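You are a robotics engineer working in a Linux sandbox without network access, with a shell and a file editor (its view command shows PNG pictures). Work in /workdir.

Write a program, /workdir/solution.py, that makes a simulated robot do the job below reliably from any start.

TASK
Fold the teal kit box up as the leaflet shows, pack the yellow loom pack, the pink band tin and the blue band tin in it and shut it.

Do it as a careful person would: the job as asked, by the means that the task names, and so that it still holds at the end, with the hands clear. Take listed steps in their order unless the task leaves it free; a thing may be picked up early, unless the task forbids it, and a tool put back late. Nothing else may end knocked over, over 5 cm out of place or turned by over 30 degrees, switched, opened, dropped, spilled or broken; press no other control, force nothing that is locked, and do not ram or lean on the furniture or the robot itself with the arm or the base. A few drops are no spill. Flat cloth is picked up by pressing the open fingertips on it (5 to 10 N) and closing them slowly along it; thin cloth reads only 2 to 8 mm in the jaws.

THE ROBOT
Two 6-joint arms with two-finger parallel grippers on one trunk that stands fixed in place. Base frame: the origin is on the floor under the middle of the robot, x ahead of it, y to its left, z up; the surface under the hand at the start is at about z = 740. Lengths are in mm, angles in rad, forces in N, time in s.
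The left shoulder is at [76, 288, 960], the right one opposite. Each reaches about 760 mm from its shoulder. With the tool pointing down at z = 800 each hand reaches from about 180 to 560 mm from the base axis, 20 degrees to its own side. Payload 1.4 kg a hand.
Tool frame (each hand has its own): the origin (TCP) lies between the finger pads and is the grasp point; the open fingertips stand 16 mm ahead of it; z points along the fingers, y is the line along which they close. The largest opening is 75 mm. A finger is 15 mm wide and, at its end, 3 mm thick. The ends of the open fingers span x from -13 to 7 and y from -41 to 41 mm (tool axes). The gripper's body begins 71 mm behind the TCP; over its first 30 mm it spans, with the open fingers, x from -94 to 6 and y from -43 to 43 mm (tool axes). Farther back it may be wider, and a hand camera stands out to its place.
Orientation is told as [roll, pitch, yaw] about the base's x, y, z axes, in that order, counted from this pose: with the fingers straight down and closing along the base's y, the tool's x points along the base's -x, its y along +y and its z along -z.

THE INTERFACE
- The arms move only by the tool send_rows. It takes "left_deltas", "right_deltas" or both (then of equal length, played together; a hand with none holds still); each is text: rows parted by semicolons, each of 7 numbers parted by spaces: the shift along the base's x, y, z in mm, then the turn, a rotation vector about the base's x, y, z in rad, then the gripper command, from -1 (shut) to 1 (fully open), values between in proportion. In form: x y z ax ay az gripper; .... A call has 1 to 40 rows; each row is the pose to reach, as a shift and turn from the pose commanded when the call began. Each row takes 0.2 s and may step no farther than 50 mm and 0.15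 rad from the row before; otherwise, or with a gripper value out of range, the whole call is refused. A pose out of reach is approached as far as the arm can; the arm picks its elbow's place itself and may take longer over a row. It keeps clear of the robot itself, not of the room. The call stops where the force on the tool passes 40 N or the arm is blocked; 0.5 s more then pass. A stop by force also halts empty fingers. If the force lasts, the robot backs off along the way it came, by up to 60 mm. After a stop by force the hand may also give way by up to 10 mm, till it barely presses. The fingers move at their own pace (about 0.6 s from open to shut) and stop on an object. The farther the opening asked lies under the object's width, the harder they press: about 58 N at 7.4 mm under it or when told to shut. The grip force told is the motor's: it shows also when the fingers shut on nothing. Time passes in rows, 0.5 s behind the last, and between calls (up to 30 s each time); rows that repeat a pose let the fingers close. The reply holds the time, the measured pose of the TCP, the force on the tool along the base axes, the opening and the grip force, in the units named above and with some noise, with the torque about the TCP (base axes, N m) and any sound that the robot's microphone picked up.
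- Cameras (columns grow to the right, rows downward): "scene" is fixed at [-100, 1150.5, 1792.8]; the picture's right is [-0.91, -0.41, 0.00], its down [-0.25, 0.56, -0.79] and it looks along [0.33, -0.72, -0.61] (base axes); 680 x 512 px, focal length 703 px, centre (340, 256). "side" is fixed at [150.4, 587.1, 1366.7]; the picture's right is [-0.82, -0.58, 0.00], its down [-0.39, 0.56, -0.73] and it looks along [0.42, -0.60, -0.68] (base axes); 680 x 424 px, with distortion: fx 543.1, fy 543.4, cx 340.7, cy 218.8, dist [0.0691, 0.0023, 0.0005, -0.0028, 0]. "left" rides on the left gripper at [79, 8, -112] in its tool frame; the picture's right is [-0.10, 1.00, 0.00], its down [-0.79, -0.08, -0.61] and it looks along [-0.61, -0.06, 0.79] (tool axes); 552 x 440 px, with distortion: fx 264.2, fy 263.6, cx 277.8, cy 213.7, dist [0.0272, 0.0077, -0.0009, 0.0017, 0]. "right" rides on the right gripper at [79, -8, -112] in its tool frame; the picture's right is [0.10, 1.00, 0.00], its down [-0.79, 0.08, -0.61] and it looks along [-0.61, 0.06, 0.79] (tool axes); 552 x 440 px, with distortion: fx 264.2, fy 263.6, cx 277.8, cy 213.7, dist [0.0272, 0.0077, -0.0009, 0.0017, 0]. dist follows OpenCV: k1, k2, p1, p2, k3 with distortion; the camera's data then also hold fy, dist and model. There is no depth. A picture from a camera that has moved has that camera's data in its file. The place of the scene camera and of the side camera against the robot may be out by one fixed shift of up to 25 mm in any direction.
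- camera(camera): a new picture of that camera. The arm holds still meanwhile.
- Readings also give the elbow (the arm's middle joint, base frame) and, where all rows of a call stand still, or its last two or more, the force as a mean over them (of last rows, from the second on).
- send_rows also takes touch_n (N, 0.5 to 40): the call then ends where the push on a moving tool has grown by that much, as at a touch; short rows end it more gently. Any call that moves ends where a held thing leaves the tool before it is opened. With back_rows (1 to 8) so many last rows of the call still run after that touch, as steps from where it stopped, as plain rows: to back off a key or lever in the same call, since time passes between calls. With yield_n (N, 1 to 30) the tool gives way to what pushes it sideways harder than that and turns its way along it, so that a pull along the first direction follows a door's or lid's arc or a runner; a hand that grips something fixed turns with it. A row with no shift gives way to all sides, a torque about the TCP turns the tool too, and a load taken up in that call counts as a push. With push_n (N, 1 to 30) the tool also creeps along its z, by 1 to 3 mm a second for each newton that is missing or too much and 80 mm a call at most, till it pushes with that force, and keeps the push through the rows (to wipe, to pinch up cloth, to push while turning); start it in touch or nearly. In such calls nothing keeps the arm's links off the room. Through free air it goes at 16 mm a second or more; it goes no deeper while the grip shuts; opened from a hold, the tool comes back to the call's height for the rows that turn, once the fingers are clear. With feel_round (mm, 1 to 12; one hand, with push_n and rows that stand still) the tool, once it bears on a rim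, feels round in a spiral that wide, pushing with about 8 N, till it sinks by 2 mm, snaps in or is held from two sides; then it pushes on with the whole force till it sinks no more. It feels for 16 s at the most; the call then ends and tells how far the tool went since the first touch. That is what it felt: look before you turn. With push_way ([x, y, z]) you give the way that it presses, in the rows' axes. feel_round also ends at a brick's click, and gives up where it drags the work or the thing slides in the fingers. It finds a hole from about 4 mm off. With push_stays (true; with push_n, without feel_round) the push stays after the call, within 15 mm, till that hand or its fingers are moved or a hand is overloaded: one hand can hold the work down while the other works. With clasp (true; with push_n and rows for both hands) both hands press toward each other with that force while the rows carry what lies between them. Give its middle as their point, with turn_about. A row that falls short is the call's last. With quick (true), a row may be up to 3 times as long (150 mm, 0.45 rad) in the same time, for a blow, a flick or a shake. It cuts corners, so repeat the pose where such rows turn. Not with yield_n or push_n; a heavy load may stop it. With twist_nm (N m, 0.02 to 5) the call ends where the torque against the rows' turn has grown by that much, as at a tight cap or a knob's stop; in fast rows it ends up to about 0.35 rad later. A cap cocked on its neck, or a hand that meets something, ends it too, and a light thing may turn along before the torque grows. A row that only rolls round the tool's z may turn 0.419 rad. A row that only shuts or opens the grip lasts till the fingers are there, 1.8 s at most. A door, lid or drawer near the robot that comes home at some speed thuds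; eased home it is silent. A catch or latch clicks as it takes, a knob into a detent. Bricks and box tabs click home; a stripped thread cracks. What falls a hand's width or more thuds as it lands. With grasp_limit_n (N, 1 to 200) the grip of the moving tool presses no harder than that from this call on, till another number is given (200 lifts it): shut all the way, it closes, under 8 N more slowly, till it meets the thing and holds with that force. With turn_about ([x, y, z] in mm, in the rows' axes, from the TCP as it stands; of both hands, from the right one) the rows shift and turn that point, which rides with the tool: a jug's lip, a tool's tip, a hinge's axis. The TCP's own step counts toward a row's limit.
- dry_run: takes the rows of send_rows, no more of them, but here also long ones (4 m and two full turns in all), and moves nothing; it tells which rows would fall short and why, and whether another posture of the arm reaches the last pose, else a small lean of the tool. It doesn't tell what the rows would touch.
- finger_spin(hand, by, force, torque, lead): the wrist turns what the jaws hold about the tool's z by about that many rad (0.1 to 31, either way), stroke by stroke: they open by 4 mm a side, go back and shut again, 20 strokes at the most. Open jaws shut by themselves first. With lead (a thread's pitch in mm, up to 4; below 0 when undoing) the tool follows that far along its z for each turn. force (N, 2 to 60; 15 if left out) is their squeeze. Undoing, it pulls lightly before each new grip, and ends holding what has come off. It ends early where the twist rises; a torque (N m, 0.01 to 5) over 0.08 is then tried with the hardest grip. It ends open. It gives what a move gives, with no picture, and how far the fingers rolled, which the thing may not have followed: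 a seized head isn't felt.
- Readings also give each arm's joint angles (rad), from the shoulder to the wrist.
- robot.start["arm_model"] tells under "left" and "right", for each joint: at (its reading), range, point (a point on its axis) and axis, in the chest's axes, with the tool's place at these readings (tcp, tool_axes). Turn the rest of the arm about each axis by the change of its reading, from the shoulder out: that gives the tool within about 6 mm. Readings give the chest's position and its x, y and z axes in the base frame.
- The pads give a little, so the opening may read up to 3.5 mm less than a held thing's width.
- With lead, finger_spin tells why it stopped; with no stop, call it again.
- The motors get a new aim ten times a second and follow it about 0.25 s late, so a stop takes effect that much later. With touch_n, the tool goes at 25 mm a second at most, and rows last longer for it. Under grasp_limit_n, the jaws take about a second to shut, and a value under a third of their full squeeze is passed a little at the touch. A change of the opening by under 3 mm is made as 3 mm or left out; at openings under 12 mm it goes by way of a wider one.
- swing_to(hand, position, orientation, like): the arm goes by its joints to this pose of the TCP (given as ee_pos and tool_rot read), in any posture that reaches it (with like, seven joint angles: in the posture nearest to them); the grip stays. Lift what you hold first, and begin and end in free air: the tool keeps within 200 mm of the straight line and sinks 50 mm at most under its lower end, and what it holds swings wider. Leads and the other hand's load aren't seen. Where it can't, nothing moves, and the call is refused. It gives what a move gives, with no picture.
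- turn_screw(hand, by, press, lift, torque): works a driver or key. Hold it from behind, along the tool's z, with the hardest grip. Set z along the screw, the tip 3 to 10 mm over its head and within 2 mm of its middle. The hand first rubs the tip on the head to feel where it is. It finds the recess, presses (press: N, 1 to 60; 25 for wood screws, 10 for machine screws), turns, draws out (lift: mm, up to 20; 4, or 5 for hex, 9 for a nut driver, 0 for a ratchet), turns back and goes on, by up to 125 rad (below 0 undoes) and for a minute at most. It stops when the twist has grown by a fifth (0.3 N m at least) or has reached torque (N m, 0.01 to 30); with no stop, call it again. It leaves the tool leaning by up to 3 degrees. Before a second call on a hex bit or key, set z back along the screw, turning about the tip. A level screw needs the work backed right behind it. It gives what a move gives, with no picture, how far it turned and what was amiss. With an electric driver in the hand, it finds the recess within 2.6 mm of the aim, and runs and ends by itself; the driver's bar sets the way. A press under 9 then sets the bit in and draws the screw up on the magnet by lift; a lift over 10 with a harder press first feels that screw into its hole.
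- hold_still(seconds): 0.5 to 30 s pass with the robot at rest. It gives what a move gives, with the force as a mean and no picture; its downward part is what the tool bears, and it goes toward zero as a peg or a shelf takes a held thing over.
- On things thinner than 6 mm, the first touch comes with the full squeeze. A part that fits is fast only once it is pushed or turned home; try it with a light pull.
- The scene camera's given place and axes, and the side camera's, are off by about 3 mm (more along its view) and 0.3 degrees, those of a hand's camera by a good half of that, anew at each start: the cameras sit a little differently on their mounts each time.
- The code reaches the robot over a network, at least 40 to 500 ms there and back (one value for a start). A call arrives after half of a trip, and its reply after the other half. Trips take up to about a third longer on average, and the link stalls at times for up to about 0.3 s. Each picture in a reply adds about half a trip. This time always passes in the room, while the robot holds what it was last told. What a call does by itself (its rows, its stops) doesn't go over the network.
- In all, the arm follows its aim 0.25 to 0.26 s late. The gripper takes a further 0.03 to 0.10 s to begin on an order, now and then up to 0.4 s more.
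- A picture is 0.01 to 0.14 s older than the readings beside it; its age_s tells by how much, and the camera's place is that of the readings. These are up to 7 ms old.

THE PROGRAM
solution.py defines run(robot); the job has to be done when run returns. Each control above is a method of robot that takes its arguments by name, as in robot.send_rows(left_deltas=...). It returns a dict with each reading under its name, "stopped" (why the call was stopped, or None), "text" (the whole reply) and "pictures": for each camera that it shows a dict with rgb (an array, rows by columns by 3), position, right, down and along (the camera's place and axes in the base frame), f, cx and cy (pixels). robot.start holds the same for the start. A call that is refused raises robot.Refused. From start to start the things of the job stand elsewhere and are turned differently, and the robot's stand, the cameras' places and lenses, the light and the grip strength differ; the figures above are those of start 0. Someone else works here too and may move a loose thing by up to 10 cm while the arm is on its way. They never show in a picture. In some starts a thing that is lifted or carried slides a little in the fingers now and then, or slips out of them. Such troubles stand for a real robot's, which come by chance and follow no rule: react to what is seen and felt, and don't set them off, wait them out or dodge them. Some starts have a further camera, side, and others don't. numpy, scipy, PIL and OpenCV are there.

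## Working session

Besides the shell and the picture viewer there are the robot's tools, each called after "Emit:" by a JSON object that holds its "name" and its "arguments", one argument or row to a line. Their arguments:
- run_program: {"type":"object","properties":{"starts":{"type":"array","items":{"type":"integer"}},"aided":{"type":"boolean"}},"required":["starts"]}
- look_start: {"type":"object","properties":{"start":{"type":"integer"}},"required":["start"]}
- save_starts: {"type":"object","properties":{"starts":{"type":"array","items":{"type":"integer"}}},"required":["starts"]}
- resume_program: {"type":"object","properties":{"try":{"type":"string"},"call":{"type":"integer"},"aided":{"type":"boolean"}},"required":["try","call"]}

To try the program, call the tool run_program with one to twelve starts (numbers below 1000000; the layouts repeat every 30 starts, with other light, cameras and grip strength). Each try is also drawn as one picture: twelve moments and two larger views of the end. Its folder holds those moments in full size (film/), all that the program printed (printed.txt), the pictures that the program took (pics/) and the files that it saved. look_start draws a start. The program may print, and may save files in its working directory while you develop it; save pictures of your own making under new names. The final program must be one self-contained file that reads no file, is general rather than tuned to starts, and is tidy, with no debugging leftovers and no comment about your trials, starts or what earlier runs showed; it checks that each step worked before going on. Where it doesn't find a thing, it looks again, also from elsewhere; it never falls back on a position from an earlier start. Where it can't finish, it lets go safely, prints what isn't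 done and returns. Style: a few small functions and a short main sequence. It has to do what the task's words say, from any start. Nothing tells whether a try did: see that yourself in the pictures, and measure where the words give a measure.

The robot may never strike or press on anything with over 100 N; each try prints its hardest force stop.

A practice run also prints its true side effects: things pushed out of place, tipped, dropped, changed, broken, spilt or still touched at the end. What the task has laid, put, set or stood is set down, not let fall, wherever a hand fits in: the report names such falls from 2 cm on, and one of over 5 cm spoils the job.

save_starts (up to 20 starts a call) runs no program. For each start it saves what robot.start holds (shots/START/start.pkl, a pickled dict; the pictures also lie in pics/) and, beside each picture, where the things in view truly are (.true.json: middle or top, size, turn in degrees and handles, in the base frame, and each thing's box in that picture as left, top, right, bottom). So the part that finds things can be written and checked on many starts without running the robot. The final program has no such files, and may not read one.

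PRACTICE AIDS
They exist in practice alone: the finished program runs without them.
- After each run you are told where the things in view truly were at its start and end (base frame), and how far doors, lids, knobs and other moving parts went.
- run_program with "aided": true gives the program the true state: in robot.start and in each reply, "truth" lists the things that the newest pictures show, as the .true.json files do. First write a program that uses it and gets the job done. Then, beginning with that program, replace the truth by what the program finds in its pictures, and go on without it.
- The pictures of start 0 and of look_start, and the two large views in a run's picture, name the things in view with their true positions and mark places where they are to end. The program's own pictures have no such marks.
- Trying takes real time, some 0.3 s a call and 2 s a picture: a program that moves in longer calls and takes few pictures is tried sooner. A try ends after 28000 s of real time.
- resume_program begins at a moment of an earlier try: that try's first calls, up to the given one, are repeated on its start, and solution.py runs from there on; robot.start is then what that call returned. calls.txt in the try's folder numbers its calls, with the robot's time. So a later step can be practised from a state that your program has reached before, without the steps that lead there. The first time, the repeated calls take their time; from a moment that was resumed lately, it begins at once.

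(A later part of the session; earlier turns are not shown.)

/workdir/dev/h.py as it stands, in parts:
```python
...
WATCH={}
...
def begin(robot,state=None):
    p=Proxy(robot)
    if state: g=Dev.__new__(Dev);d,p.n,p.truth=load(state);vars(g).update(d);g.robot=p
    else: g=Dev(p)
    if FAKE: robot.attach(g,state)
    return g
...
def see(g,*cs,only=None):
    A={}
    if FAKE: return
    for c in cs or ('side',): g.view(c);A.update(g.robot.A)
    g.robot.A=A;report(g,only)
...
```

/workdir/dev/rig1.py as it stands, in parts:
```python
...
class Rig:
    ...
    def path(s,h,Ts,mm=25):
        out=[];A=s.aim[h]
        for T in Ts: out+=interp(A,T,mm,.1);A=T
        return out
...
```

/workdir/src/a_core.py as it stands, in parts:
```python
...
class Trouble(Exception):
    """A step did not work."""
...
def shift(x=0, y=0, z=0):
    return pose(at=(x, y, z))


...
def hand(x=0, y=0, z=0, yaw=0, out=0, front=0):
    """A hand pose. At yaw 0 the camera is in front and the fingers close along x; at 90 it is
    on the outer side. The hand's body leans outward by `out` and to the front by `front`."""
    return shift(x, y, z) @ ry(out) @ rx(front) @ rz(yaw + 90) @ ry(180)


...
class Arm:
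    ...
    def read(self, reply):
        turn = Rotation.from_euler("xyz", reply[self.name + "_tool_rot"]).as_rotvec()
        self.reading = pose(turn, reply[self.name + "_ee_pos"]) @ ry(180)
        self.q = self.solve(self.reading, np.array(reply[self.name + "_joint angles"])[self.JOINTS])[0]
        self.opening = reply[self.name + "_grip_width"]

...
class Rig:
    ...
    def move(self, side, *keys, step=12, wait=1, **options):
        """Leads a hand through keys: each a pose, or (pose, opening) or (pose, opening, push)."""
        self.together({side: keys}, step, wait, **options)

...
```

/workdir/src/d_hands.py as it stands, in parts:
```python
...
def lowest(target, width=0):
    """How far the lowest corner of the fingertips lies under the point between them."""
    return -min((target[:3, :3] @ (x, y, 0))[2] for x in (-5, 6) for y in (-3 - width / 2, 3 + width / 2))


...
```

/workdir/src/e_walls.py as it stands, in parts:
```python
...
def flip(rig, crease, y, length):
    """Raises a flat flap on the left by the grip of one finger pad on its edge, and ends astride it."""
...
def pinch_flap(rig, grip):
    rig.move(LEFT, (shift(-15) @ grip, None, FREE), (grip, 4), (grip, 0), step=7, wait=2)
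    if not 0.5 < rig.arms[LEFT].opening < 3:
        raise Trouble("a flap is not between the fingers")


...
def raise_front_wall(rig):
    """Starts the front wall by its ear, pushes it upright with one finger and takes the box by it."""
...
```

```bash
cd /workdir; cat src/d_hands.py src/e_walls.py src/f_sides.py; cat solution.py
```

```text
# ---------------------------------------------------------------- holding and moving the box

def lowest(target, width=0):
    """How far the lowest corner of the fingertips lies under the point between them."""
    return -min((target[:3, :3] @ (x, y, 0))[2] for x in (-5, 6) for y in (-3 - width / 2, 3 + width / 2))


def on_card(target, width=0):
    return shift(z=CARD + lowest(target, width) - 1) @ target


def press_on(rig, side, x, y, width=64, force=18):
    """Presses both fingertips on flat card, with the hand leaning out of the other's way."""
    target = on_card(shift(x, y) @ rz(np.interp(rig.box[:2, 3].sum(), (500, 620), (0, -25))) @ hand(yaw=90, out=38), width)
    rig.move(side, (back(shift(z=50) @ target, 40), width, FREE), shift(z=12) @ target, step=30, wait=0)
    rig.move(side, target, (target, None, (0, 0, -1.5)), (target, None, (0, 0, -force)), step=5)


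def lift_off(rig, *sides):
    rig.together({side: [(rig.aim(side), None, FREE), shift(z=12) @ rig.aim(side),
                         back(shift(z=45) @ rig.aim(side), 25)] for side in sides}, step=25, wait=0)


def drag(rig, goal):
    """Slides the open blank to a new place under the fingertips of both hands."""
    starts, ends, far = {}, {}, np.clip((rig.box[0, 3] - 290) / 100, 0, 1)
    for side in NAME:
        turned = seen_from(rig, side, spot(0, 0)) @ hand(yaw=75, out=28, front=12 * far)
        turned[:3, 3] = 0
        place = (112 - side * np.interp(rig.box[1, 3], (90, 170), (30, 0)), 25 - 35 * far, 0)
        starts[side] = shift(*place) @ on_card(turned)
        ends[side] = shift(*apply(seen_from(rig, side, goal), place)) @ on_card(turned)
    rig.together({side: [(back(at, 70), 0, FREE), shift(z=12) @ at] for side, at in starts.items()}, step=30, wait=0)
    rig.together({side: [at, (at, None, (0, 0, -1.5)), (at, None, (0, 0, -5))] for side, at in starts.items()}, step=5)
    keys = {}
    for side in NAME:
        way, off = ends[side][:3, 3] - starts[side][:3, 3], rig.tip(side)[:3, 3] - starts[side][:3, 3]
        off = shift(*off[:2])
        keys[side] = [(off @ starts[side], None, 1.8 * way / max(norm(way), 5) - (0, 0, 5)), off @ ends[side]]
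    rig.together(keys, step=12)
    rig.box = goal
    for arm in rig.arms.values():
        arm.aim = arm.tip()
    lift_off(rig, LEFT, RIGHT)


def bring(rig, goal, *loose):
    """Drags the blank till it is seen to lie near the goal."""
    for _ in range(3):
        way, turn = difference(rig.box, goal)
        if norm(way) < 20 and norm(turn) < 0.1:
            break
        drag(rig, goal)
        look(rig, LEFT, *loose)


def clamp(rig, side, grip):
    """Shuts the fingers on the front wall and presses the box on the table."""
    rig.move(side, (grip, 0), (grip, None, FREE), wait=2)
    if not 0.5 < rig.arms[side].opening < 3:
        raise Trouble("the front wall is not between the fingers")
    rig.move(side, (grip, None, (0, 0, -15)))


def grab(rig, side, out=38, height=33):
    """Takes the box by its upright front wall."""
    grip = hand(50, -51, height, 90, out)
    rig.move(side, (back(shift(z=40) @ grip, 30), 30, FREE), back(grip, 35), grip, step=20, wait=0)
    clamp(rig, side, grip)


def let_go(rig, side, *then):
    aim = rig.aim(side)
    rig.move(side, (aim, None, FREE), (aim, rig.arms[side].opening + 18), aim, back(aim, 55), *then, step=20, wait=0)


def carry(rig, side, goal):
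    """Moves the box by its front wall, just clear of the table."""
    grip = rig.aim(side)
    moved = seen_from(rig, side, goal) @ grip
    rig.move(side, (grip, None, FREE), shift(z=3) @ grip, shift(z=3) @ moved, moved, (moved, None, (0, 0, -15)), wait=2)
    rig.box = goal


# ---------------------------------------------------------------- the front and back walls

def flip(rig, crease, y, length):
    """Raises a flat flap on the left by the grip of one finger pad on its edge, and ends astride it."""
    turned = hand(out=4, front=6)

    def pad(reach, height):
        return shift(crease + reach, y, height + lowest(turned)) @ turned @ shift(0, 27.5)

    def felt():
        return (rig.tip(LEFT) - pad(0, 0))[[0, 2], 3]

    def arc(angle, force, under=0):
        across = min(angle / 10, 1.5)
        push = (-force * cos(angle) - across * sin(angle), 0, across * cos(angle) - force * sin(angle))
        return pad(length * cos(angle), table + length * sin(angle) - under), None, push

    rig.move(LEFT, (pad(length + 10, 50), 55, FREE), step=35, wait=0)
    for stroke in range(6):
        rig.move(LEFT, (pad(length + 10, 12), 55, FREE), step=20, wait=0)
        rig.move(LEFT, pad(length + 9, 1), (pad(length + 8, -1), None, (0, 0, -2)), step=4)
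        table = felt()[1]
        force = (9, 7, 11, 7, 13, 7)[stroke]
        rig.move(LEFT, (pad(length, table), None, (-2, 0, -2)), (pad(length, table), None, (-force, 0, -2)), step=4)
        # The first stroke only sets the edge off the table, so that the next takes it higher on the pad.
        rig.move(LEFT, arc(0, force), arc(15, force), arc(32, force), *[arc(45, 4, 2)][:stroke], step=4)
        if stroke and norm(felt() - (0, table)) > length - 10:
            rig.move(LEFT, arc(58, 2, 4), arc(72, 1, 9), step=7, wait=0)
            return
        rig.move(LEFT, (pad(length, 22), None, FREE), wait=0)
    raise Trouble("a flap did not come off the table")


def pinch_flap(rig, grip):
    rig.move(LEFT, (shift(-15) @ grip, None, FREE), (grip, 4), (grip, 0), step=7, wait=2)
    if not 0.5 < rig.arms[LEFT].opening < 3:
        raise Trouble("a flap is not between the fingers")


def drop_flap(rig):
    aim = rig.aim(LEFT)
    rig.move(LEFT, (aim, None, FREE), (shift(14) @ aim, 50), back(shift(25) @ aim, 45), wait=0)


def start_back_wall(rig, goal):
    """Lifts the lid by a wing, takes the box to `goal` and there bends the back wall half way up."""
    grip = hand(77.2, 158, 20, 0, 6, 0)

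    def held(wall, lid):
        return shift(0, 51 + 50 * cos(wall), 50 * sin(wall)) @ rx(lid) @ shift(0, -101) @ grip

    press_on(rig, RIGHT, 58, np.interp(rig.box[:2, 3].sum(), (520, 570), (120, 80)))
    flip(rig, 77.2, 164, 41.3)
    pinch_flap(rig, grip)
    lift_off(rig, RIGHT)
    stand_aside(rig, RIGHT)
    rig.move(LEFT, *[seen_from(rig, LEFT, blend(rig.box, goal, share ** 2)) @ held(15 * share, 56 * share)
                     for share in np.linspace(0, 1, 8)])
    rig.box = goal @ shift(0, -4)
    press_on(rig, RIGHT, 60, 0)
    rig.move(LEFT, (held(45, 56), None, (0, -0.5, 0.5)), (held(65, 56), None, (0, -1.5, 0.5)), (held(85, 56), None, (0, -2.2, 0)))
    rig.move(LEFT, (held(60, 52), None, FREE), held(38, 42), wait=0)
    drop_flap(rig)
    lift_off(rig, RIGHT)
    rig.folds.update({"back": 37, ("wing", LEFT): 43})


def fold_back_wall(rig):
    """Pushes the back wall so far over that it springs back to upright. The finger starts behind
    the lid, since it would bend the ear if it came behind the wall while that leans back."""
    def finger(y, z, ahead=0, down=0, x=64):
        return hand(x, y, z, 0, *(np.interp(x, (64, 180), leans) for leans in ((50, 35), (3, 20)))), 0, (0, -ahead, -down)

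    press_on(rig, RIGHT, 155, 0)
    rig.move(LEFT, finger(100, 70, x=180), finger(112, 14, x=150), step=25, wait=0)
    rig.move(LEFT, finger(112, 14), finger(105, 35), finger(85, 55, 0.7), finger(60, 65, 1.2), finger(46, 62, 1.5))
    rig.move(LEFT, finger(48, 42, 2.2), finger(38, 40, 2.6), finger(26, 36, 2.8, 1), step=8)
    rig.move(LEFT, finger(18, 28, 2.5, 2.5), finger(14, 20, 2, 6), finger(12, 13, 1, 15), step=8, wait=2)
    rig.move(LEFT, finger(16, 28, 1, 2), finger(30, 38), finger(50, 42), finger(72, 40), finger(85, 45, x=160), wait=0)
    rig.folds.update({"back": 87})


def raise_front_wall(rig):
    """Starts the front wall by its ear, pushes it upright with one finger and takes the box by it."""
    grip, crease = hand(83.3, -77, 22, 0, 6, 12), shift(0, -51)

    def held(wall):
        return crease @ rx(-wall) @ inv(crease) @ grip

    def pad(wall, radius=49, under=10, front=16):
        return hand(50, -51 - radius * cos(wall), radius * sin(wall) - under, 90, 38, front) @ shift(0, -18)

    flip(rig, 83.3, -70, 46.5)
    pinch_flap(rig, grip)
    lift_off(rig, RIGHT)
    press_on(rig, RIGHT, 62, 0)
    rig.move(LEFT, held(14), held(28), held(44), wait=2)
    rig.move(LEFT, held(22), wait=0)
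    drop_flap(rig)
    rig.move(LEFT, (shift(z=55) @ pad(15, 62), 36), pad(15, 62), step=20, wait=0)
    rig.move(LEFT, *[(pad(wall), None, (0, 1.5, 0.5)) for wall in (18, 30, 45, 60, 72)], (pad(90, 44, 10, 5), None, (0, 2.4, 0)), step=7)
    rig.folds.update({"front": 90, ("front ear", LEFT): 45})
    clamp(rig, LEFT, hand(50, -51, 33, 90, 38))
    lift_off(rig, RIGHT)


# ---------------------------------------------------------------- the ears and the side walls

def fold_back_ear(rig, side):
    """Sweeps the ear round against its wall, with the fingertip low so that the wall stays up."""
    sweep = [hand(x, y, z, 0, out, front) for x, y, z, out, front in (
        (175, 100, 60, 35, 20), (114, 100, 14, 42, 18), (117, 58, 12, 42, 18), (114, 36, 11, 42, 20), (103, 20, 10, 40, 30),
        (86, 12, 9, 34, 40), (66, 15, 9, 26, 45), (52, 26, 9, 22, 45), (47, 38, 9, 22, 45))]
    rig.move(side, (sweep[0], 0, FREE), sweep[1], step=25, wait=0)
    rig.move(side, *sweep[2:-1], (sweep[-1], None, (0, 1, 0)), step=10, wait=2)
    rig.move(side, (hand(47, 12, 14, 0, 22, 45), None, FREE), hand(65, 0, 65, 0, 25, 40), step=15, wait=0)
    rig.folds["back ear", side] = 88


def fold_front_ear(rig, side):
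    """Sweeps the ear round against the wall that the other hand holds."""
    sweep = [hand(x, y, z, 70, 36, front) for x, y, z, front in (
        (160, -60, 80, 8), (135, -97, 55, 0), (112, -95, 22, 0), (114, -55, 22, 4), (112, -36, 22, 8), (101, -22, 22, 12),
        (84, -15, 22, 12), (64, -17, 22, 12), (49, -25, 22, 10), (42, -35, 22, 8))]
    rig.move(side, (sweep[0], 0, FREE), *sweep[1:3], step=25, wait=0)
    rig.move(side, *sweep[3:-1], (sweep[-1], None, (0, -1.5, 0)), step=10, wait=2)
    rig.move(side, (hand(44, -20, 30, 70, 36, 12), None, FREE), hand(70, -15, 75, 70, 36, 12), step=15, wait=0)
    rig.folds["front ear", side] = 88


def roll_side(rig, side):
    """Raises a side flap, rolls it over the ears and pinches the double wall together."""
    def inner(x, z, out, width=0, inward=0, up=0):
        return hand(x, -4, z, 0, out, 31) @ shift(0, -width / 2), width, (-inward, 0, up)

    def outer(x, z, out, width, up=0):
        return hand(x, -4, z, 0, out, 31) @ shift(0, width / 2), width, (0, 0, up)

    def under(wall, top):
        """A point of the inner wall's underside at these angles of the creases."""
        return (85.7 + 50 * cos(wall) + 4.7 * cos(wall + top / 2) + 30 * cos(wall + top),
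                0.75 + 50 * sin(wall) + 4.7 * sin(wall + top / 2) + 30 * sin(wall + top))

    grip = rig.aim(-side)
    rig.move(side, inner(205, 70, 35), inner(205, 8, 45), step=25, wait=0)
    rig.move(-side, (grip, None, FREE), shift(85, 0, 6) @ ry(5) @ shift(-85) @ grip, step=8)
    rig.move(side, inner(178, 7, 45), step=10, wait=0)
    rig.move(-side, grip, (grip, None, (0, 0, -15)), step=8)
    rig.move(side, inner(165, 25, 45), inner(*under(30, 18), 45, 0, 0.5, 0.5), inner(*under(50, 28), 42, 0, 1),
             inner(*under(70, 35), 35, 0, 1.3))
    rig.move(side, inner(*under(88, 45), 30, 20, 1.5, -0.5), inner(*under(91, 70), 30, 42, 1, -1.5),
             inner(53, 50, 30, 42, 0.5, -2), inner(55, 35, 20, 36, 0, -2), inner(64, 24, 8, 24, 0, -1.5), step=10)
    rig.move(side, outer(87, 22, -3, 17), outer(87, 22, 4, 12, 0.5), outer(86.5, 22, 12, 0, 0.5), step=6, wait=2)
    rig.move(side, outer(84, 22, 0, 0, -2), step=6, wait=2)
    if not 4 < rig.arms[side].opening < 7.5:
        raise Trouble("a side wall did not roll over")
    let_go(rig, side)
    rig.folds.update({("outer", side): 90, ("top", side): 90, ("inner", side): 90})


def lock_side(rig, side):
    """Presses on the top of a double wall till its tabs click into the floor."""
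    def tips(z, force=0):
        return hand(83, 0, z, 75, 34, 8), 20, (0, 0, -force)

    rig.move(side, tips(90), tips(60), step=20, wait=0)
    rig.move(side, tips(54), tips(54, 2), tips(54, 16), step=4)
    lift_off(rig, side)
import sys;sys.path.insert(0,'/workdir/dev')
from h import *
def loc(g,s,*loose):
    n=look(g,s,*[LONG[k] for k in loose])
    if not FAKE: print('locate',n,{k:round(g.folds[LONG[k]]) for k in loose});report(g)
def ymin(g):
    return np.clip(max(t['centre'][1] for k,t in g.robot.truth.items() if k.endswith(('tin','pack')) and not k.startswith('goal'))+272,80,240)
WATCH.update(start_back_wall='own',fold_back_wall='scene',raise_front_wall='scene',clamp='own')
def run(robot):
    if FAKE: g=begin(robot);survey(g);anchor(g)
    else: g=begin(robot,(73,76,14))
    x,y=g.box[:2,3];bring(g,spot(max(min(x-8,330),x-85),np.clip(y+20,0,max(ymin(g),180)),9));report(g)
    y=ymin(g);start_back_wall(g,spot(max(392,x-31),y,3+(y-60)*.04));fold_back_wall(g);loc(g,LEFT)
    raise_front_wall(g);see(g,'scene')
```

```bash
cd /workdir; cat dev/h.py; cat dev/tr.py; cat dev/fk.py; cat dev/show.py; cat dev/maps.py; cat dev/ed.py dev/lib.py
```

```text
"""development harness: logging, saved states, kinematic fake"""
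import pickle,glob,os,sys,atexit,traceback
import lib
from lib import *
import boxm,body,util,kin
SH={'front':'fw','back':'bw','lid':'l','tuck':'tf'}
for s,c in((-1,'l'),(1,'r')): SH.update({(n,s):c+k for n,k in(('front ear','fe'),('back ear','be'),('wing','lw'),('outer','ow'),('top','wt'),('inner','iw'))})
LONG={v:k for k,v in SH.items()}
class Proxy:
    def __init__(s,robot): s.r=robot;s.start=robot.start;s.Refused=robot.Refused;s.n=0;s.truth={};s.A={};s.note(robot.start)
    def note(s,r):
        s.A={}
        for t in r.get('truth') or []:
            s.truth[t['name']]=t
            if 'now' in t: s.A[''.join(w[0] for w in t['name'][13:].split())]=t['now']
    def __getattr__(s,k):
        def f(**a):
            r=getattr(s.r,k)(**a)
            if k=='dry_run':
                s.n+=1
                if 'fall short' in r['text']: print('   ! dry',r['text'][:250])
                return r
            s.n+=1;s.last=r
            if k=='camera': s.note(r)
            else:
                odd=[l for l in r['text'].split('\n') if l.strip() and not l.startswith(('left_','right_','chest','clock','left joints','right joints','stops so far'))]
                if odd: print('   !',s.n,' / '.join(odd)[:220])
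            return r
        return f
def save(g):
    if not FAKE: pickle.dump(({k:v for k,v in vars(g).items() if k!='robot'},g.robot.n,g.robot.truth),open(f'st{g.robot.n}.pkl','wb'))
FAKE=bool(os.environ.get('FAKE'))
WATCH={}
class Dev(Rig):
    def together(g,*a,**k):
        save(g);Rig.together(g,*a,**k);save(g)
        f=sys._getframe(1)
        while 'a_core' in f.f_code.co_filename: f=f.f_back
        if not FAKE and f.f_code.co_name in WATCH:
            for s in a[0]: say(g,s,f'{f.f_code.co_name}:{f.f_lineno}')
            if WATCH[f.f_code.co_name]: see(g,*[list(a[0])[0] if c=='own' else c for c in WATCH[f.f_code.co_name].split()])
    def view(g,c):
        save(g);v=Rig.view(g,c);save(g)
        if not FAKE and c in NAME: pickle.dump((v.pose,g.box,g.folds,g.robot.last.get('truth'),g.robot.last['pictures']),open(f'v{g.robot.n}.pkl','wb'))
        return v
def load(state):
    return pickle.load(open(glob.glob(f'/workdir/runs/{state[0]:03d}*'+(f'start{state[2]}' if len(state)>2 else ''))[0]+f'/st{state[1]}.pkl','rb'))
def begin(robot,state=None):
    p=Proxy(robot)
    if state: g=Dev.__new__(Dev);d,p.n,p.truth=load(state);vars(g).update(d);g.robot=p
    else: g=Dev(p)
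    if FAKE: robot.attach(g,state)
    return g
def felt(g,s):
    a=g.arms[s];e=(a.solve(a.command,a.q)[0]-a.q-a.trim)*a.STIFFNESS-a.drift*a.FRICTION;SG=np.array([.4,.6,.7,.06,.06,.05])
    return g.box[:3,:3].T@np.linalg.lstsq(a.levers(a.q)/SG[:,None],e/SG,rcond=None)[0]*(s,1,1)
def say(g,s,msg=''):
    if not FAKE: print(f'[{g.robot.n}]',msg,NAME[s][0],'aim',g.aim(s)[:3,3],'at',g.tip(s)[:3,3],'F',felt(g,s),'w',g.arms[s].opening)
def true_box(g):
    B=util.boxT(g.robot.truth['teal kit box']);B[2,3]-=1;return B
def anchor(g): g.world=g.box@inv(true_box(g))
def report(g,only=None):
    if FAKE: return
    T=inv(g.box)@getattr(g,'world',np.eye(4))@true_box(g)
    print(f'[{g.robot.n}] box',T[:3,3].round(),round(heading(T)),'tilt',g.robot.truth['teal kit box']['tilt'],' '.join(f'{k}={v:.0f}' for k,v in sorted(g.robot.A.items()) if abs(v)>2.5 and (only is None or k in only.split())))
def see(g,*cs,only=None):
    A={}
    if FAKE: return
    for c in cs or ('side',): g.view(c);A.update(g.robot.A)
    g.robot.A=A;report(g,only)
class Fake:
    class Refused(Exception): pass
    def __init__(s,n):
        s.start=util.start(n);s.n=n;s.t=0;s.start['truth']=list(util.truth(n).values());s.g=None
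        s.mount={k:inv(kin.read(s.start,k))@View(s.start['pictures'][k]).pose for k in NAME.values()}
        s.K={k:kin.Kin(s.start['arm_model'][k]) for k in NAME.values()};s.worst={}
    def attach(s,g,state):
        s.g=g;s.T={a.name:a.command for a in g.arms.values()};s.q={a.name:a.q for a in g.arms.values()};s.w={a.name:a.width for a in g.arms.values()}
        lib.Arm.lag=lambda *a:0;lib.Arm.learn=lambda a,*b:a.sightings.append(0)
        for a in g.arms.values(): s.T[a.name]=a.command=a.planned=a.chain(a.goal)[0];s.q[a.name]=a.goal
    def out(s):
        o=dict(stopped=None,text='clock click')
        for h in NAME.values():
            j=np.zeros(7);j[kin.JI]=s.q[h]
            o.update({h+'_ee_pos':s.T[h][:3,3],h+'_tool_rot':Rotation.from_matrix(s.T[h][:3,:3]@kin.R0).as_euler('xyz'),h+'_joint angles':j,h+'_grip_width':max(s.w[h],5.7 if any(f.name=='roll_side' for f in traceback.extract_stack()) else 1.2)})
        return o
    def send_rows(s,**k):
        g=s.g;R={h:np.array([r.split() for r in k[h+'_deltas'].split(';')],float) for h in NAME.values() if h+'_deltas' in k};C=dict(s.T);m=[999]*4;hit={}
        for i in range(len(next(iter(R.values())))):
            s.t+=.2
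            for h in R:
                r=R[h][i];T=pose(r[3:6])@C[h];T[:3,3]=C[h][:3,3]+r[:3];a=g.arms[LEFT if h=='left' else RIGHT]
                assert steps(T,s.T[h],50,.15)==1 and abs(r[6])<=1
                s.T[h]=T;s.q[h]=a.solve(T,s.q[h])[0];s.w[h]=(r[6]+1)*37.5;m[3]=min(m[3],np.degrees(s.K[h].margin(s.q[h]).min()))
                if os.environ.get('HIT'):
                    for kk,d in boxm.near(inv(g.box)@a.tcp(s.q[h]),s.w[h],-a.side,{SH[n]:v for n,v in g.folds.items()},('floor',)).items():
                        if kk[1][0]!='f' or os.environ['HIT']=='2': hit[(h[0],)+kk]=min(hit.get((h[0],)+kk,99),d)
            S=[body.spheres(s.K[a.name],s.q[a.name]+a.error[:6],s.w[a.name],-a.side) for a in g.arms.values()]
            m[:3]=np.minimum(m[:3],[body.gap(*S),min(map(body.beam,S)),min((a[22:,2]-a[22:,3]).min() for a in S)-740])
        s.t+=.7;f=sys._getframe()
        while f and not(f.f_code.co_filename.endswith('.py') and ('/src/' in f.f_code.co_filename and 'a_core' not in f.f_code.co_filename or 'solution' in f.f_code.co_filename)): f=f.f_back
        where=f'{f.f_code.co_name}:{f.f_lineno}'
        bad=' '.join(f'{n}{v:.0f}' for n,v,l in zip(('arms','beam','table','joint'),m,(25,33,8,4)) if v<l)+''.join(f" {'/'.join(k)}:{d:.0f}" for k,d in hit.items())
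        if bad: s.worst[where+'lr'[list(R)[0]=='right']]=bad
        return s.out()
    def camera(s,camera):
        g=s.g;p=dict(s.start['pictures'][camera]);v=View(p)
        if camera in s.T:
            a=g.arms[LEFT if camera=='left' else RIGHT];T=s.T[camera]@s.mount[camera];p.update(position=T[:3,3],right=T[:3,0],down=T[:3,1],along=T[:3,2]);v.pose=a.camera(s.q[camera],s.mount[camera])
        im=np.full(p['rgb'].shape,200,np.uint8);at=v.project(placed(g.box@panel_frames(g.folds),OWNER,SAMPLES[:,0]))
        for i in range(len(PANELS)): cv2.fillPoly(im,[np.int32(at[OWNER==i]*8)],(30,110,115),shift=3)
        p['rgb']=cv2.GaussianBlur(im,(0,0),.7);return dict(pictures={camera:p},text='')
    def hold_still(s,seconds): return s.out()
    def dry_run(s,**k): return dict(text='')
"""python3 dev/tr.py run start from to : aims and tips in the box frame"""
import os,sys;os.environ['FAKE']='1';sys.path.insert(0,'/workdir/dev')
from h import *
run,st,a,b=map(int,sys.argv[1:5]);last={}
for n in range(a,b+1):
    try: d,_,tr=load((run,n,st))
    except FileNotFoundError: continue
    g=Dev.__new__(Dev);vars(g).update(d)
    for s in NAME:
        k=g.arms[s].command.tobytes()
        if last.get(s)!=k: print(n,NAME[s][0],'aim',g.aim(s)[:3,3],'at',g.tip(s)[:3,3],'F',felt(g,s),'w',g.arms[s].opening)
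        last[s]=k
"""python3 dev/fk.py 0,1,2 : kinematic check of solution.py"""
import os,sys,runpy,traceback;os.environ['FAKE']='1';sys.path.insert(0,'/workdir/dev')
from h import *
os.makedirs('/tmp/fk',exist_ok=True);os.chdir('/tmp/fk')
for n in (range(30) if sys.argv[1]=='all' else eval('['+sys.argv[1]+']')):
    r=Fake(n)
    try: runpy.run_path(sys.argv[2] if len(sys.argv)>2 else '/workdir/solution.py')['run'](r);e='ok'
    except Trouble as x: e='FAIL '+str(x)+' '+' '.join(f'{t.name}:{t.lineno}' for t in traceback.extract_tb(x.__traceback__) if ('/src/' in t.filename and 'a_core' not in t.filename) or 'solution' in t.filename)
    print(n,e,round(r.t),'s',*[f'| {k} {v}' for k,v in r.worst.items()],flush=True)
import sys;sys.path.insert(0,'/workdir/dev')
from util import *
import os
run=sorted(glob.glob('/workdir/runs/*'))[-1] if len(sys.argv)<2 or sys.argv[1]=='-' else glob.glob(f'/workdir/runs/{sys.argv[1]}*')[0]
pat=sys.argv[2] if len(sys.argv)>2 else ''
sl=sys.argv[3] if len(sys.argv)>3 else ':'
fs=[f for f in sorted(glob.glob(run+'/pics/*.png')) if any(p in os.path.basename(f) for p in pat.split(',')) and not os.path.basename(f).startswith('000')]
fs=eval(f'fs[{sl}]');fs=fs if isinstance(fs,list) else [fs]
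ims=[]
for f in fs:
    p=loadpic(f);im=p['rgb']
    if p['f']<300: im=im[::-1,::-1][100:].copy()
    else:
        c=proj(p,camT(p),np.array(eval(os.environ.get('C','[345,20,770]')),float));d=np.linalg.norm(p['position']-[345,20,770]);r=int(p['f']/d*float(os.environ.get('R',210)))
        im=cv2.resize(cv2.getRectSubPix(im,(2*r,int(2*r*340/552)),tuple(map(float,c))),(552,340),interpolation=cv2.INTER_CUBIC)
    cv2.putText(im,os.path.basename(f)[:-4],(3,14),0,.5,(255,255,0),1);ims.append(im)
n=int(sys.argv[4]) if len(sys.argv)>4 else 3
montage(ims,n,'/workdir/pics/a.png',float(sys.argv[5]) if len(sys.argv)>5 else .85);print(run,len(fs))
"""reach maps: maps(fn) records the keys of fn(rig) and tries them at many box poses"""
import os,sys;os.environ['FAKE']='1';sys.path.insert(0,'/workdir/dev')
from h import *
S=util.start(19);K={s:kin.Kin(S['arm_model'][NAME[s]]) for s in NAME}
class Rec(Rig):
    def __init__(g):
        g.arms={s:Arm(s,S) for s in NAME};g.box=spot(375,100);g.folds={};g.heard='click';g.keys={s:[] for s in NAME};g.last={s:hand(250,0,150,30,5,15) for s in NAME}
        for a in g.arms.values(): a.opening=1.2
    def aim(g,s): return g.last[s]
    tip=aim
    def together(g,keys,*a,**k):
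        f=sys._getframe()
        while 'a_core' in f.f_code.co_filename or f.f_code.co_name=='together': f=f.f_back
        for s,ks in keys.items():
            for key in ks:
                T=key[0] if isinstance(key,tuple) else key
                if not np.allclose(T,g.last[s],atol=.02) and (not g.keys[s] or steps(T,g.keys[s][-1][0],12,.1)>1): g.keys[s].append((T,f.f_lineno))
                g.last[s]=T
    def settle(g,*a,**k): pass
ARM={s:Arm(s,S) for s in NAME}
def fast(s,T):
    """analytic posture"""
    a=ARM[s];q=a.q;A=a.tip()
    for k in (1,2,3): q,m=a.solve(blend(A,T,k/3)@inv(TIP),q)
    return q,m
def margin(s,B,keys):
    a=ARM[s];best=(99,'',0);bm=999;q=None
    for T,ln in keys:
        G=B@mirrored(s,T)
        q,m=fast(s,G) if q is None else a.solve(G@inv(TIP),q)
        if m>1: q,m=fast(s,G)
        if m>1: return -99,'x',ln,0
        g=np.degrees(np.minimum(q-a.range[:,0],a.range[:,1]-q));bm=min(bm,body.beam(body.spheres(K[s],q,40,-s)))
        if g.min()<best[0]: best=(g.min(),str(g.argmin()+1),ln)
    return *best,bm
def cell(r): return '%4.0f(%s:%-3d)%s'%(*r[:3],'b%-3.0f'%r[3] if r[3]<18 and r[1]!='x' else '    ')
def keymap(name,s,keys,xs=(375,),ys=(0,80,160,240),yaws=(-15,0,15,30)):
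    keys=[k if isinstance(k,tuple) else (k,i) for i,k in enumerate(keys)]
    print(name,NAME[s],'yaws',yaws)
    for x in xs:
        for y in ys: print(f'  {x} {y:4d}',*[cell(margin(s,spot(x,y,a),keys)) for a in yaws])
def maps(fn,sides=(LEFT,RIGHT),name='',**k):
    g=Rec()
    try: fn(g)
    except Trouble: pass
    for s in sides:
        if g.keys[s]: keymap(name or fn.__name__,s,g.keys[s],**k)
def sub(p,a,b,n=None):
    p=p if '/' in p else '/workdir/src/'+p+'.py';s=open(p).read();assert a in s,(p,a);open(p,'w').write(s.replace(a,b))
import glob as _g
for _f in sorted(_g.glob('/workdir/src/[a-y]_*.py')): exec(compile(open(_f).read(),_f,'exec'))
np.set_printoptions(precision=1,suppress=True,linewidth=200)
```

```bash
cd /workdir; python3 dev/tr.py 84 14 158 220 | cut -c1-200; ls runs/084_start14
```

```text
158 l aim [191.8  12.5 130. ] at [192.   11.1 129.2] F [-0.   0.1  0.4] w 75.0
158 r aim [153.4  -7.5   4.2] at [154.9 -11.9   2.1] F [ -0.2   0.1 -16.4] w 63.7
160 l aim [112.4 -70.   52.8] at [113.3 -71.7  51.2] F [ 0.  -0.   1.5] w 54.1
162 l aim [112.4 -70.   14.8] at [112.3 -70.   15.3] F [-0.1  0.2 -0.7] w 54.1
164 l aim [110.4 -70.    1.8] at [110.  -71.5   1.5] F [-0.   0.1 -1.8] w 54.1
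166 l aim [102.4 -70.    1.5] at [ 99.4 -70.6   2. ] F [-8.6  0.2 -2.2] w 54.7
168 l aim [ 95.3 -70.   26.2] at [ 71.3 -71.8  28. ] F [-3.   0.7 -1.3] w 54.1
170 l aim [102.4 -70.   24.8] at [101.4 -69.1  24.6] F [ 0.3 -0.1  0.4] w 54.1
172 l aim [112.4 -70.   14.8] at [111.4 -70.4  14.5] F [ 0.2 -0.   0.5] w 54.1
174 l aim [110.4 -70.    1.8] at [110.1 -71.8   1.6] F [ 0.1  0.1 -1.9] w 54.1
176 l aim [102.4 -70.    1.6] at [ 81.8 -72.4   4.7] F [-2.6  1.  -2.5] w 54.1
178 l aim [ 88.7 -70.   32.4] at [ 71.1 -66.3  34.2] F [-0.1 -0.  -0.2] w 54.1
180 l aim [102.4 -70.   24.8] at [100.8 -71.4  23.6] F [ 0.4 -0.2  1.6] w 54.1
182 l aim [112.4 -70.   14.8] at [110.4 -72.9  13.8] F [ 0.3 -0.   1.2] w 54.1
184 l aim [110.4 -70.    1.8] at [109.7 -72.1   1.6] F [ 0.2  0.2 -1.9] w 54.1
186 l aim [102.4 -70.    1.6] at [ 61.2 -66.    7.4] F [-1.4  0.   1.2] w 54.1
188 l aim [ 88.7 -70.   32.5] at [ 71.6 -67.3  33.8] F [ 0.   0.1 -0. ] w 54.1
190 l aim [102.4 -70.   24.8] at [101.5 -70.5  25.1] F [ 0.3  0.2 -0.5] w 54.1
192 l aim [112.4 -70.   14.8] at [111.4 -72.9  13.8] F [0.2 0.1 1.1] w 54.1
194 l aim [110.4 -70.    1.8] at [110.5 -72.3   1.8] F [-0.   0.1 -2.3] w 54.1
196 l aim [102.4 -70.    1.8] at [ 90.7 -72.    3. ] F [-4.6  0.4 -1.8] w 54.3
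198 l aim [ 88.7 -70.   32.6] at [ 72.3 -66.3  34.4] F [-0.2 -0.  -0.6] w 54.1
200 l aim [102.4 -70.   24.8] at [100.1 -70.7  24.3] F [0.5 0.1 0.7] w 54.1
202 l aim [112.4 -70.   14.8] at [111.7 -70.7  13.9] F [ 0.3 -0.1  1.1] w 54.1
204 l aim [110.4 -70.    1.8] at [110.  -72.2   1.6] F [ 0.1  0.1 -1.9] w 54.1
206 l aim [102.4 -70.    1.6] at [ 56.6 -64.7   8.8] F [-2.5  0.1  1.4] w 54.3
208 l aim [ 88.7 -70.   32.5] at [ 71.2 -67.6  34.4] F [-0.2  0.1 -0.5] w 54.1
210 l aim [102.4 -70.   24.8] at [100.7 -71.7  25.6] F [ 0.2  0.2 -1. ] w 54.1
212 l aim [112.4 -70.   14.8] at [110.9 -71.3  16.3] F [ 0.1  0.3 -1.9] w 54.1
214 l aim [110.4 -70.    1.8] at [111.3 -73.7   1.7] F [-0.   0.4 -2.6] w 54.1
216 l aim [102.4 -70.    1.7] at [ 88.8 -72.4   3.5] F [-4.   0.6 -2.3] w 54.3
218 l aim [ 88.7 -70.   32.6] at [ 72.1 -67.5  33.8] F [ 0.   0.1 -0.1] w 54.1
220 l aim [102.4 -70.   24.8] at [ 99.4 -71.4  24.1] F [0.6 0.1 1.1] w 54.1
calls.txt
film
film.png
pics
printed.txt
solution.py
st101.pkl
st103.pkl
st105.pkl
st107.pkl
st109.pkl
st111.pkl
st113.pkl
st115.pkl
st117.pkl
st119.pkl
st121.pkl
st122.pkl
st124.pkl
st126.pkl
st128.pkl
st129.pkl
st131.pkl
st132.pkl
st134.pkl
st136.pkl
st138.pkl
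st140.pkl
st142.pkl
st143.pkl
st145.pkl
st146.pkl
st148.pkl
st149.pkl
st151.pkl
st152.pkl
st154.pkl
st155.pkl
st157.pkl
st158.pkl
st160.pkl
st162.pkl
st164.pkl
st166.pkl
st168.pkl
st170.pkl
st172.pkl
st174.pkl
st176.pkl
st178.pkl
st180.pkl
st182.pkl
st184.pkl
st186.pkl
st188.pkl
st190.pkl
st192.pkl
st194.pkl
st196.pkl
st198.pkl
st200.pkl
st202.pkl
st204.pkl
st206.pkl
st208.pkl
st210.pkl
st212.pkl
st214.pkl
st216.pkl
st218.pkl
st220.pkl
st76.pkl
st78.pkl
st80.pkl
st82.pkl
st84.pkl
st86.pkl
st87.pkl
st89.pkl
st91.pkl
st93.pkl
st95.pkl
st97.pkl
st99.pkl
v122.pkl
v129.pkl
v132.pkl
v158.pkl
v87.pkl
```

```bash
cd /workdir; python3 - <<'E'
s=open('src/e_walls.py').read()
a=s.index('def flip(');b=s.index('def drop_flap')
s=s[:a]+'''def flip(rig, crease, y, length, grip):
    """Raises a flat flap on the left by the grip of one finger pad on its edge, and pinches it."""
    turned = hand(out=4, front=6)

    def pad(reach, height):
        return shift(crease + reach, y, height + lowest(turned)) @ turned @ shift(0, 27.5)

    def stroke(force):
        rig.move(LEFT, (pad(length + 10, 12), 55, FREE), step=20, wait=0)
        rig.move(LEFT, pad(length + 9, 1), (pad(length + 8, -1), None, (0, 0, -2)), step=4)
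        table = (rig.tip(LEFT) - pad(0, 0))[2, 3]

        def arc(angle, force, under=0):
            across = min(angle / 10, 1.5)
            push = (-force * cos(angle) - across * sin(angle), 0, across * cos(angle) - force * sin(angle))
            return pad(length * cos(angle), table + length * sin(angle) - under), None, push

        rig.move(LEFT, (pad(length, table), None, (-2, 0, -2)), (pad(length, table), None, (-force, 0, -2)), step=4)
        rig.move(LEFT, arc(0, force), arc(15, force), arc(32, force), step=4)
        return arc(45, 4, 2), arc(58, 2, 4), arc(72, 1, 9)

    for force in (9, 11, 13):
        rig.move(LEFT, (pad(length + 10, 50), 55, FREE), step=35, wait=0)
        # The first stroke only sets the edge off the table, so that the second takes it higher on the pad.
        stroke(force)
        rig.move(LEFT, (pad(length, 22), None, FREE), wait=0)
        rig.move(LEFT, *stroke(7), step=5, wait=0)
        rig.move(LEFT, (shift(-15) @ grip, None, FREE), (grip, 4), (grip, 0), step=7, wait=2)
        if 0.5 < rig.arms[LEFT].opening < 3:
            return
    raise Trouble("a flap did not come off the table")


'''+s[b:]
s=s.replace('''    flip(rig, 77.2, 164, 41.3)
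    pinch_flap(rig, grip)
''','''    flip(rig, 77.2, 164, 41.3, grip)
''').replace('''    flip(rig, 83.3, -70, 46.5)
    pinch_flap(rig, grip)
''','''    flip(rig, 83.3, -70, 46.5, grip)
''')
open('src/e_walls.py','w').write(s)
E
cat > solution.py <<'E'
import sys;sys.path.insert(0,'/workdir/dev')
from h import *
WATCH.update(raise_front_wall='scene',clamp='scene')
def run(robot):
    g=begin(robot,(84,158,14))
    raise_front_wall(g);see(g,'scene')
E
python3 dev/fk.py 14; cat dev/steps.py | wc -l
```

```text
14 ok 55 s | flip:32l beam30 | lift_off:22r beam30 | press_on:17r beam30 | press_on:18r beam30
215
```

Emit:
{"name": "resume_program", "arguments": {
  "try": "084_start14",
  "call": 158,
  "aided": true
}}

```text
start 14: the program ran to its end; ended at 235 s after 53 calls; force stops 0; side effects: kit box front is still touched; picture: runs/085_start14/film.png
truly, at the start (base frame, mm): teal kit box middle [350.0, 238.0, 741.0], turned -121.0 degrees; yellow loom pack middle [446.0, -214.0, 758.0], turned -146.0 degrees; teal kit box inside top [354.0, 236.0, 742.0], turned -121.0 degrees; pink band tin middle [362.0, -90.0, 757.0], turned -146.0 degrees; blue band tin middle [404.0, -152.0, 757.0], turned -146.0 degrees; teal kit box right outer wall middle [294.0, 142.0, 741.0], turned to -0.0 degrees (shut 90.0, open 0.0); teal kit box right wall top middle [280.0, 119.0, 741.0], turned to -0.0 degrees (shut 90.0, open 0.0); teal kit box right inner wall middle [266.0, 96.0, 741.0], turned to -0.0 degrees (shut 90.0, open 0.0); teal kit box right back ear middle [361.0, 109.0, 741.0], turned to 0.0 degrees (shut 90.0, open 0.0); teal kit box right front ear middle [233.0, 185.0, 741.0], turned to -0.0 degrees (shut 90.0, open 0.0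); teal kit box back wall middle [416.0, 199.0, 741.0], turned to -0.0 degrees (shut 90.0, open 0.0); teal kit box front wall middle [285.0, 276.0, 741.0], turned to 0.0 degrees (shut 90.0, open 0.0); teal kit box right lid wing middle [433.0, 78.0, 741.0], turned to 0.0 degrees (shut 90.0, open 0.0); teal kit box lid middle [480.0, 161.0, 741.0], turned to -0.0 degrees (shut 90.0, open 0.0); teal kit box left outer wall middle [407.0, 333.0, 741.0], turned to -0.0 degrees (shut 90.0, open 0.0); teal kit box left back ear middle [468.0, 291.0, 741.0], turned to 0.0 degrees (shut 90.0, open 0.0)
truly, at the end (base frame, mm): teal kit box middle [395.0, 196.0, 741.0], turned -82.0 degrees; yellow loom pack middle [446.0, -214.0, 758.0], turned -146.0 degrees; teal kit box inside top [399.0, 196.0, 742.0], turned -82.0 degrees; pink band tin middle [362.0, -90.0, 757.0], turned -146.0 degrees; blue band tin middle [404.0, -152.0, 757.0], turned -146.0 degrees; teal kit box left front ear middle [345.0, 289.0, 765.0], turned to 44.8 degrees (shut 90.0, open 0.0); teal kit box front wall middle [343.0, 189.0, 766.0], turned to 87.1 degrees (shut 90.0, open 0.0); teal kit box right front ear middle [352.0, 84.0, 764.0], turned to -14.3 degrees (shut 90.0, open 0.0); teal kit box right outer wall middle [410.0, 86.0, 741.0], turned to 0.4 degrees (shut 90.0, open 0.0); teal kit box left outer wall middle [380.0, 306.0, 741.0], turned to 0.0 degrees (shut 90.0, open 0.0); teal kit box right wall top middle [414.0, 59.0, 741.0], turned to -0.3 degrees (shut 90.0, open 0.0); teal kit box right back ear middle [470.0, 100.0, 762.0], turned to -7.5 degrees (shut 90.0, open 0.0); teal kit box right inner wall middle [418.0, 32.0, 741.0], turned to 0.3 degrees (shut 90.0, open 0.0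); teal kit box left wall top middle [376.0, 333.0, 741.0], turned to 0.1 degrees (shut 90.0, open 0.0); teal kit box right lid wing middle [504.0, 114.0, 831.0], turned to 0.1 degrees (shut 90.0, open 0.0); teal kit box back wall middle [454.0, 204.0, 765.0], turned to 70.1 degrees (shut 90.0, open 0.0)
truly, parts that move: teal kit box right outer wall turns from 90 (shut) to 0 (open) degrees: -0 at the start, -0 to 2.2 on the way, 0.4 at the end; teal kit box right wall top turns from 90 (shut) to 0 (open) degrees: -0 at the start, -0.5 to 1.5 on the way, -0.3 at the end; teal kit box right inner wall turns from 90 (shut) to 0 (open) degrees: -0 at the start, -0 to 1.6 on the way, 0.3 at the end; teal kit box right back ear turns from 90 (shut) to 0 (open) degrees: 0 at the start, -20.5 to 0.1 on the way, -7.5 at the end; teal kit box right front ear turns from 90 (shut) to 0 (open) degrees: -0 at the start, -30.4 to 1.6 on the way, -14.3 at the end; teal kit box back wall turns from 90 (shut) to 0 (open) degrees: -0 at the start, -0 to 150.8 on the way, 70.1 at the end; teal kit box front wall turns from 90 (shut) to 0 (open) degrees: 0 at the start, 0 to 87.1 on the way, 87.1 at the end; teal kit box right lid wing turns from 90 (shut) to 0 (open) degrees: 0 at the start, 0 to 0.1 on the way, 0.1 at the end
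   ! 190 the left forearm leant on something, up to 20 N
[190] raise_front_wall:93 l aim [ 83.3 -54.4  33.9] at [ 90.2 -47.9  35.2] F [-2.3 -2.6 -1.9] w 1.2
[191] box [-1.  2.  2.] -4 tilt 2 bw=77 fw=39 lfe=84 rbe=-8
   ! 193 the left forearm leant on something, up to 14 N
[193] raise_front_wall:94 l aim [ 83.3 -66.9  30.1] at [ 88.1 -61.3  27.7] F [-1.8 -0.6  1. ] w 1.2
[194] box [-1.  1.  0.] -3 tilt 0 bw=70 fw=21 lfe=85 rbe=-8
[198] raise_front_wall:96 l aim [ 53.1 -93.6  10. ] at [ 52.  -94.   11.2] F [-1.5  1.5 -3.3] w 35.0
[199] box [-1.  1.  0.] -3 tilt 0 bw=70 fw=17 lfe=45 rbe=-8
[201] raise_front_wall:97 l aim [ 51.  -33.1  35.2] at [ 50.1 -38.2  33.9] F [ 0.6  2.8 -0.3] w 35.2
[202] box [-1.  1.  0.] -3 tilt 0 bw=70 fw=81 lbe=-8 lfe=45 rbe=-8 rfe=-7
[204] clamp:61 l aim [ 50. -51.  33.] at [ 49.9 -47.   33.7] F [ 0.3 -0.7  0.6] w 1.6
[205] box [-1.  5.  0.] -4 tilt 0 bw=70 fw=86 lfe=45 rbe=-8 rfe=-30
[207] clamp:64 l aim [ 50. -51.  33.] at [ 50.2 -49.8  31.8] F [  0.8  -0.6 -12.5] w 1.6
[208] box [-1.  4.  0.] -4 tilt 0 bw=70 fw=86 lfe=45 rbe=-8 rfe=-30
[211] box [-2.  8.  0.] -2 tilt 0 bw=70 fw=87 lfe=45 rbe=-8 rfe=-14
```

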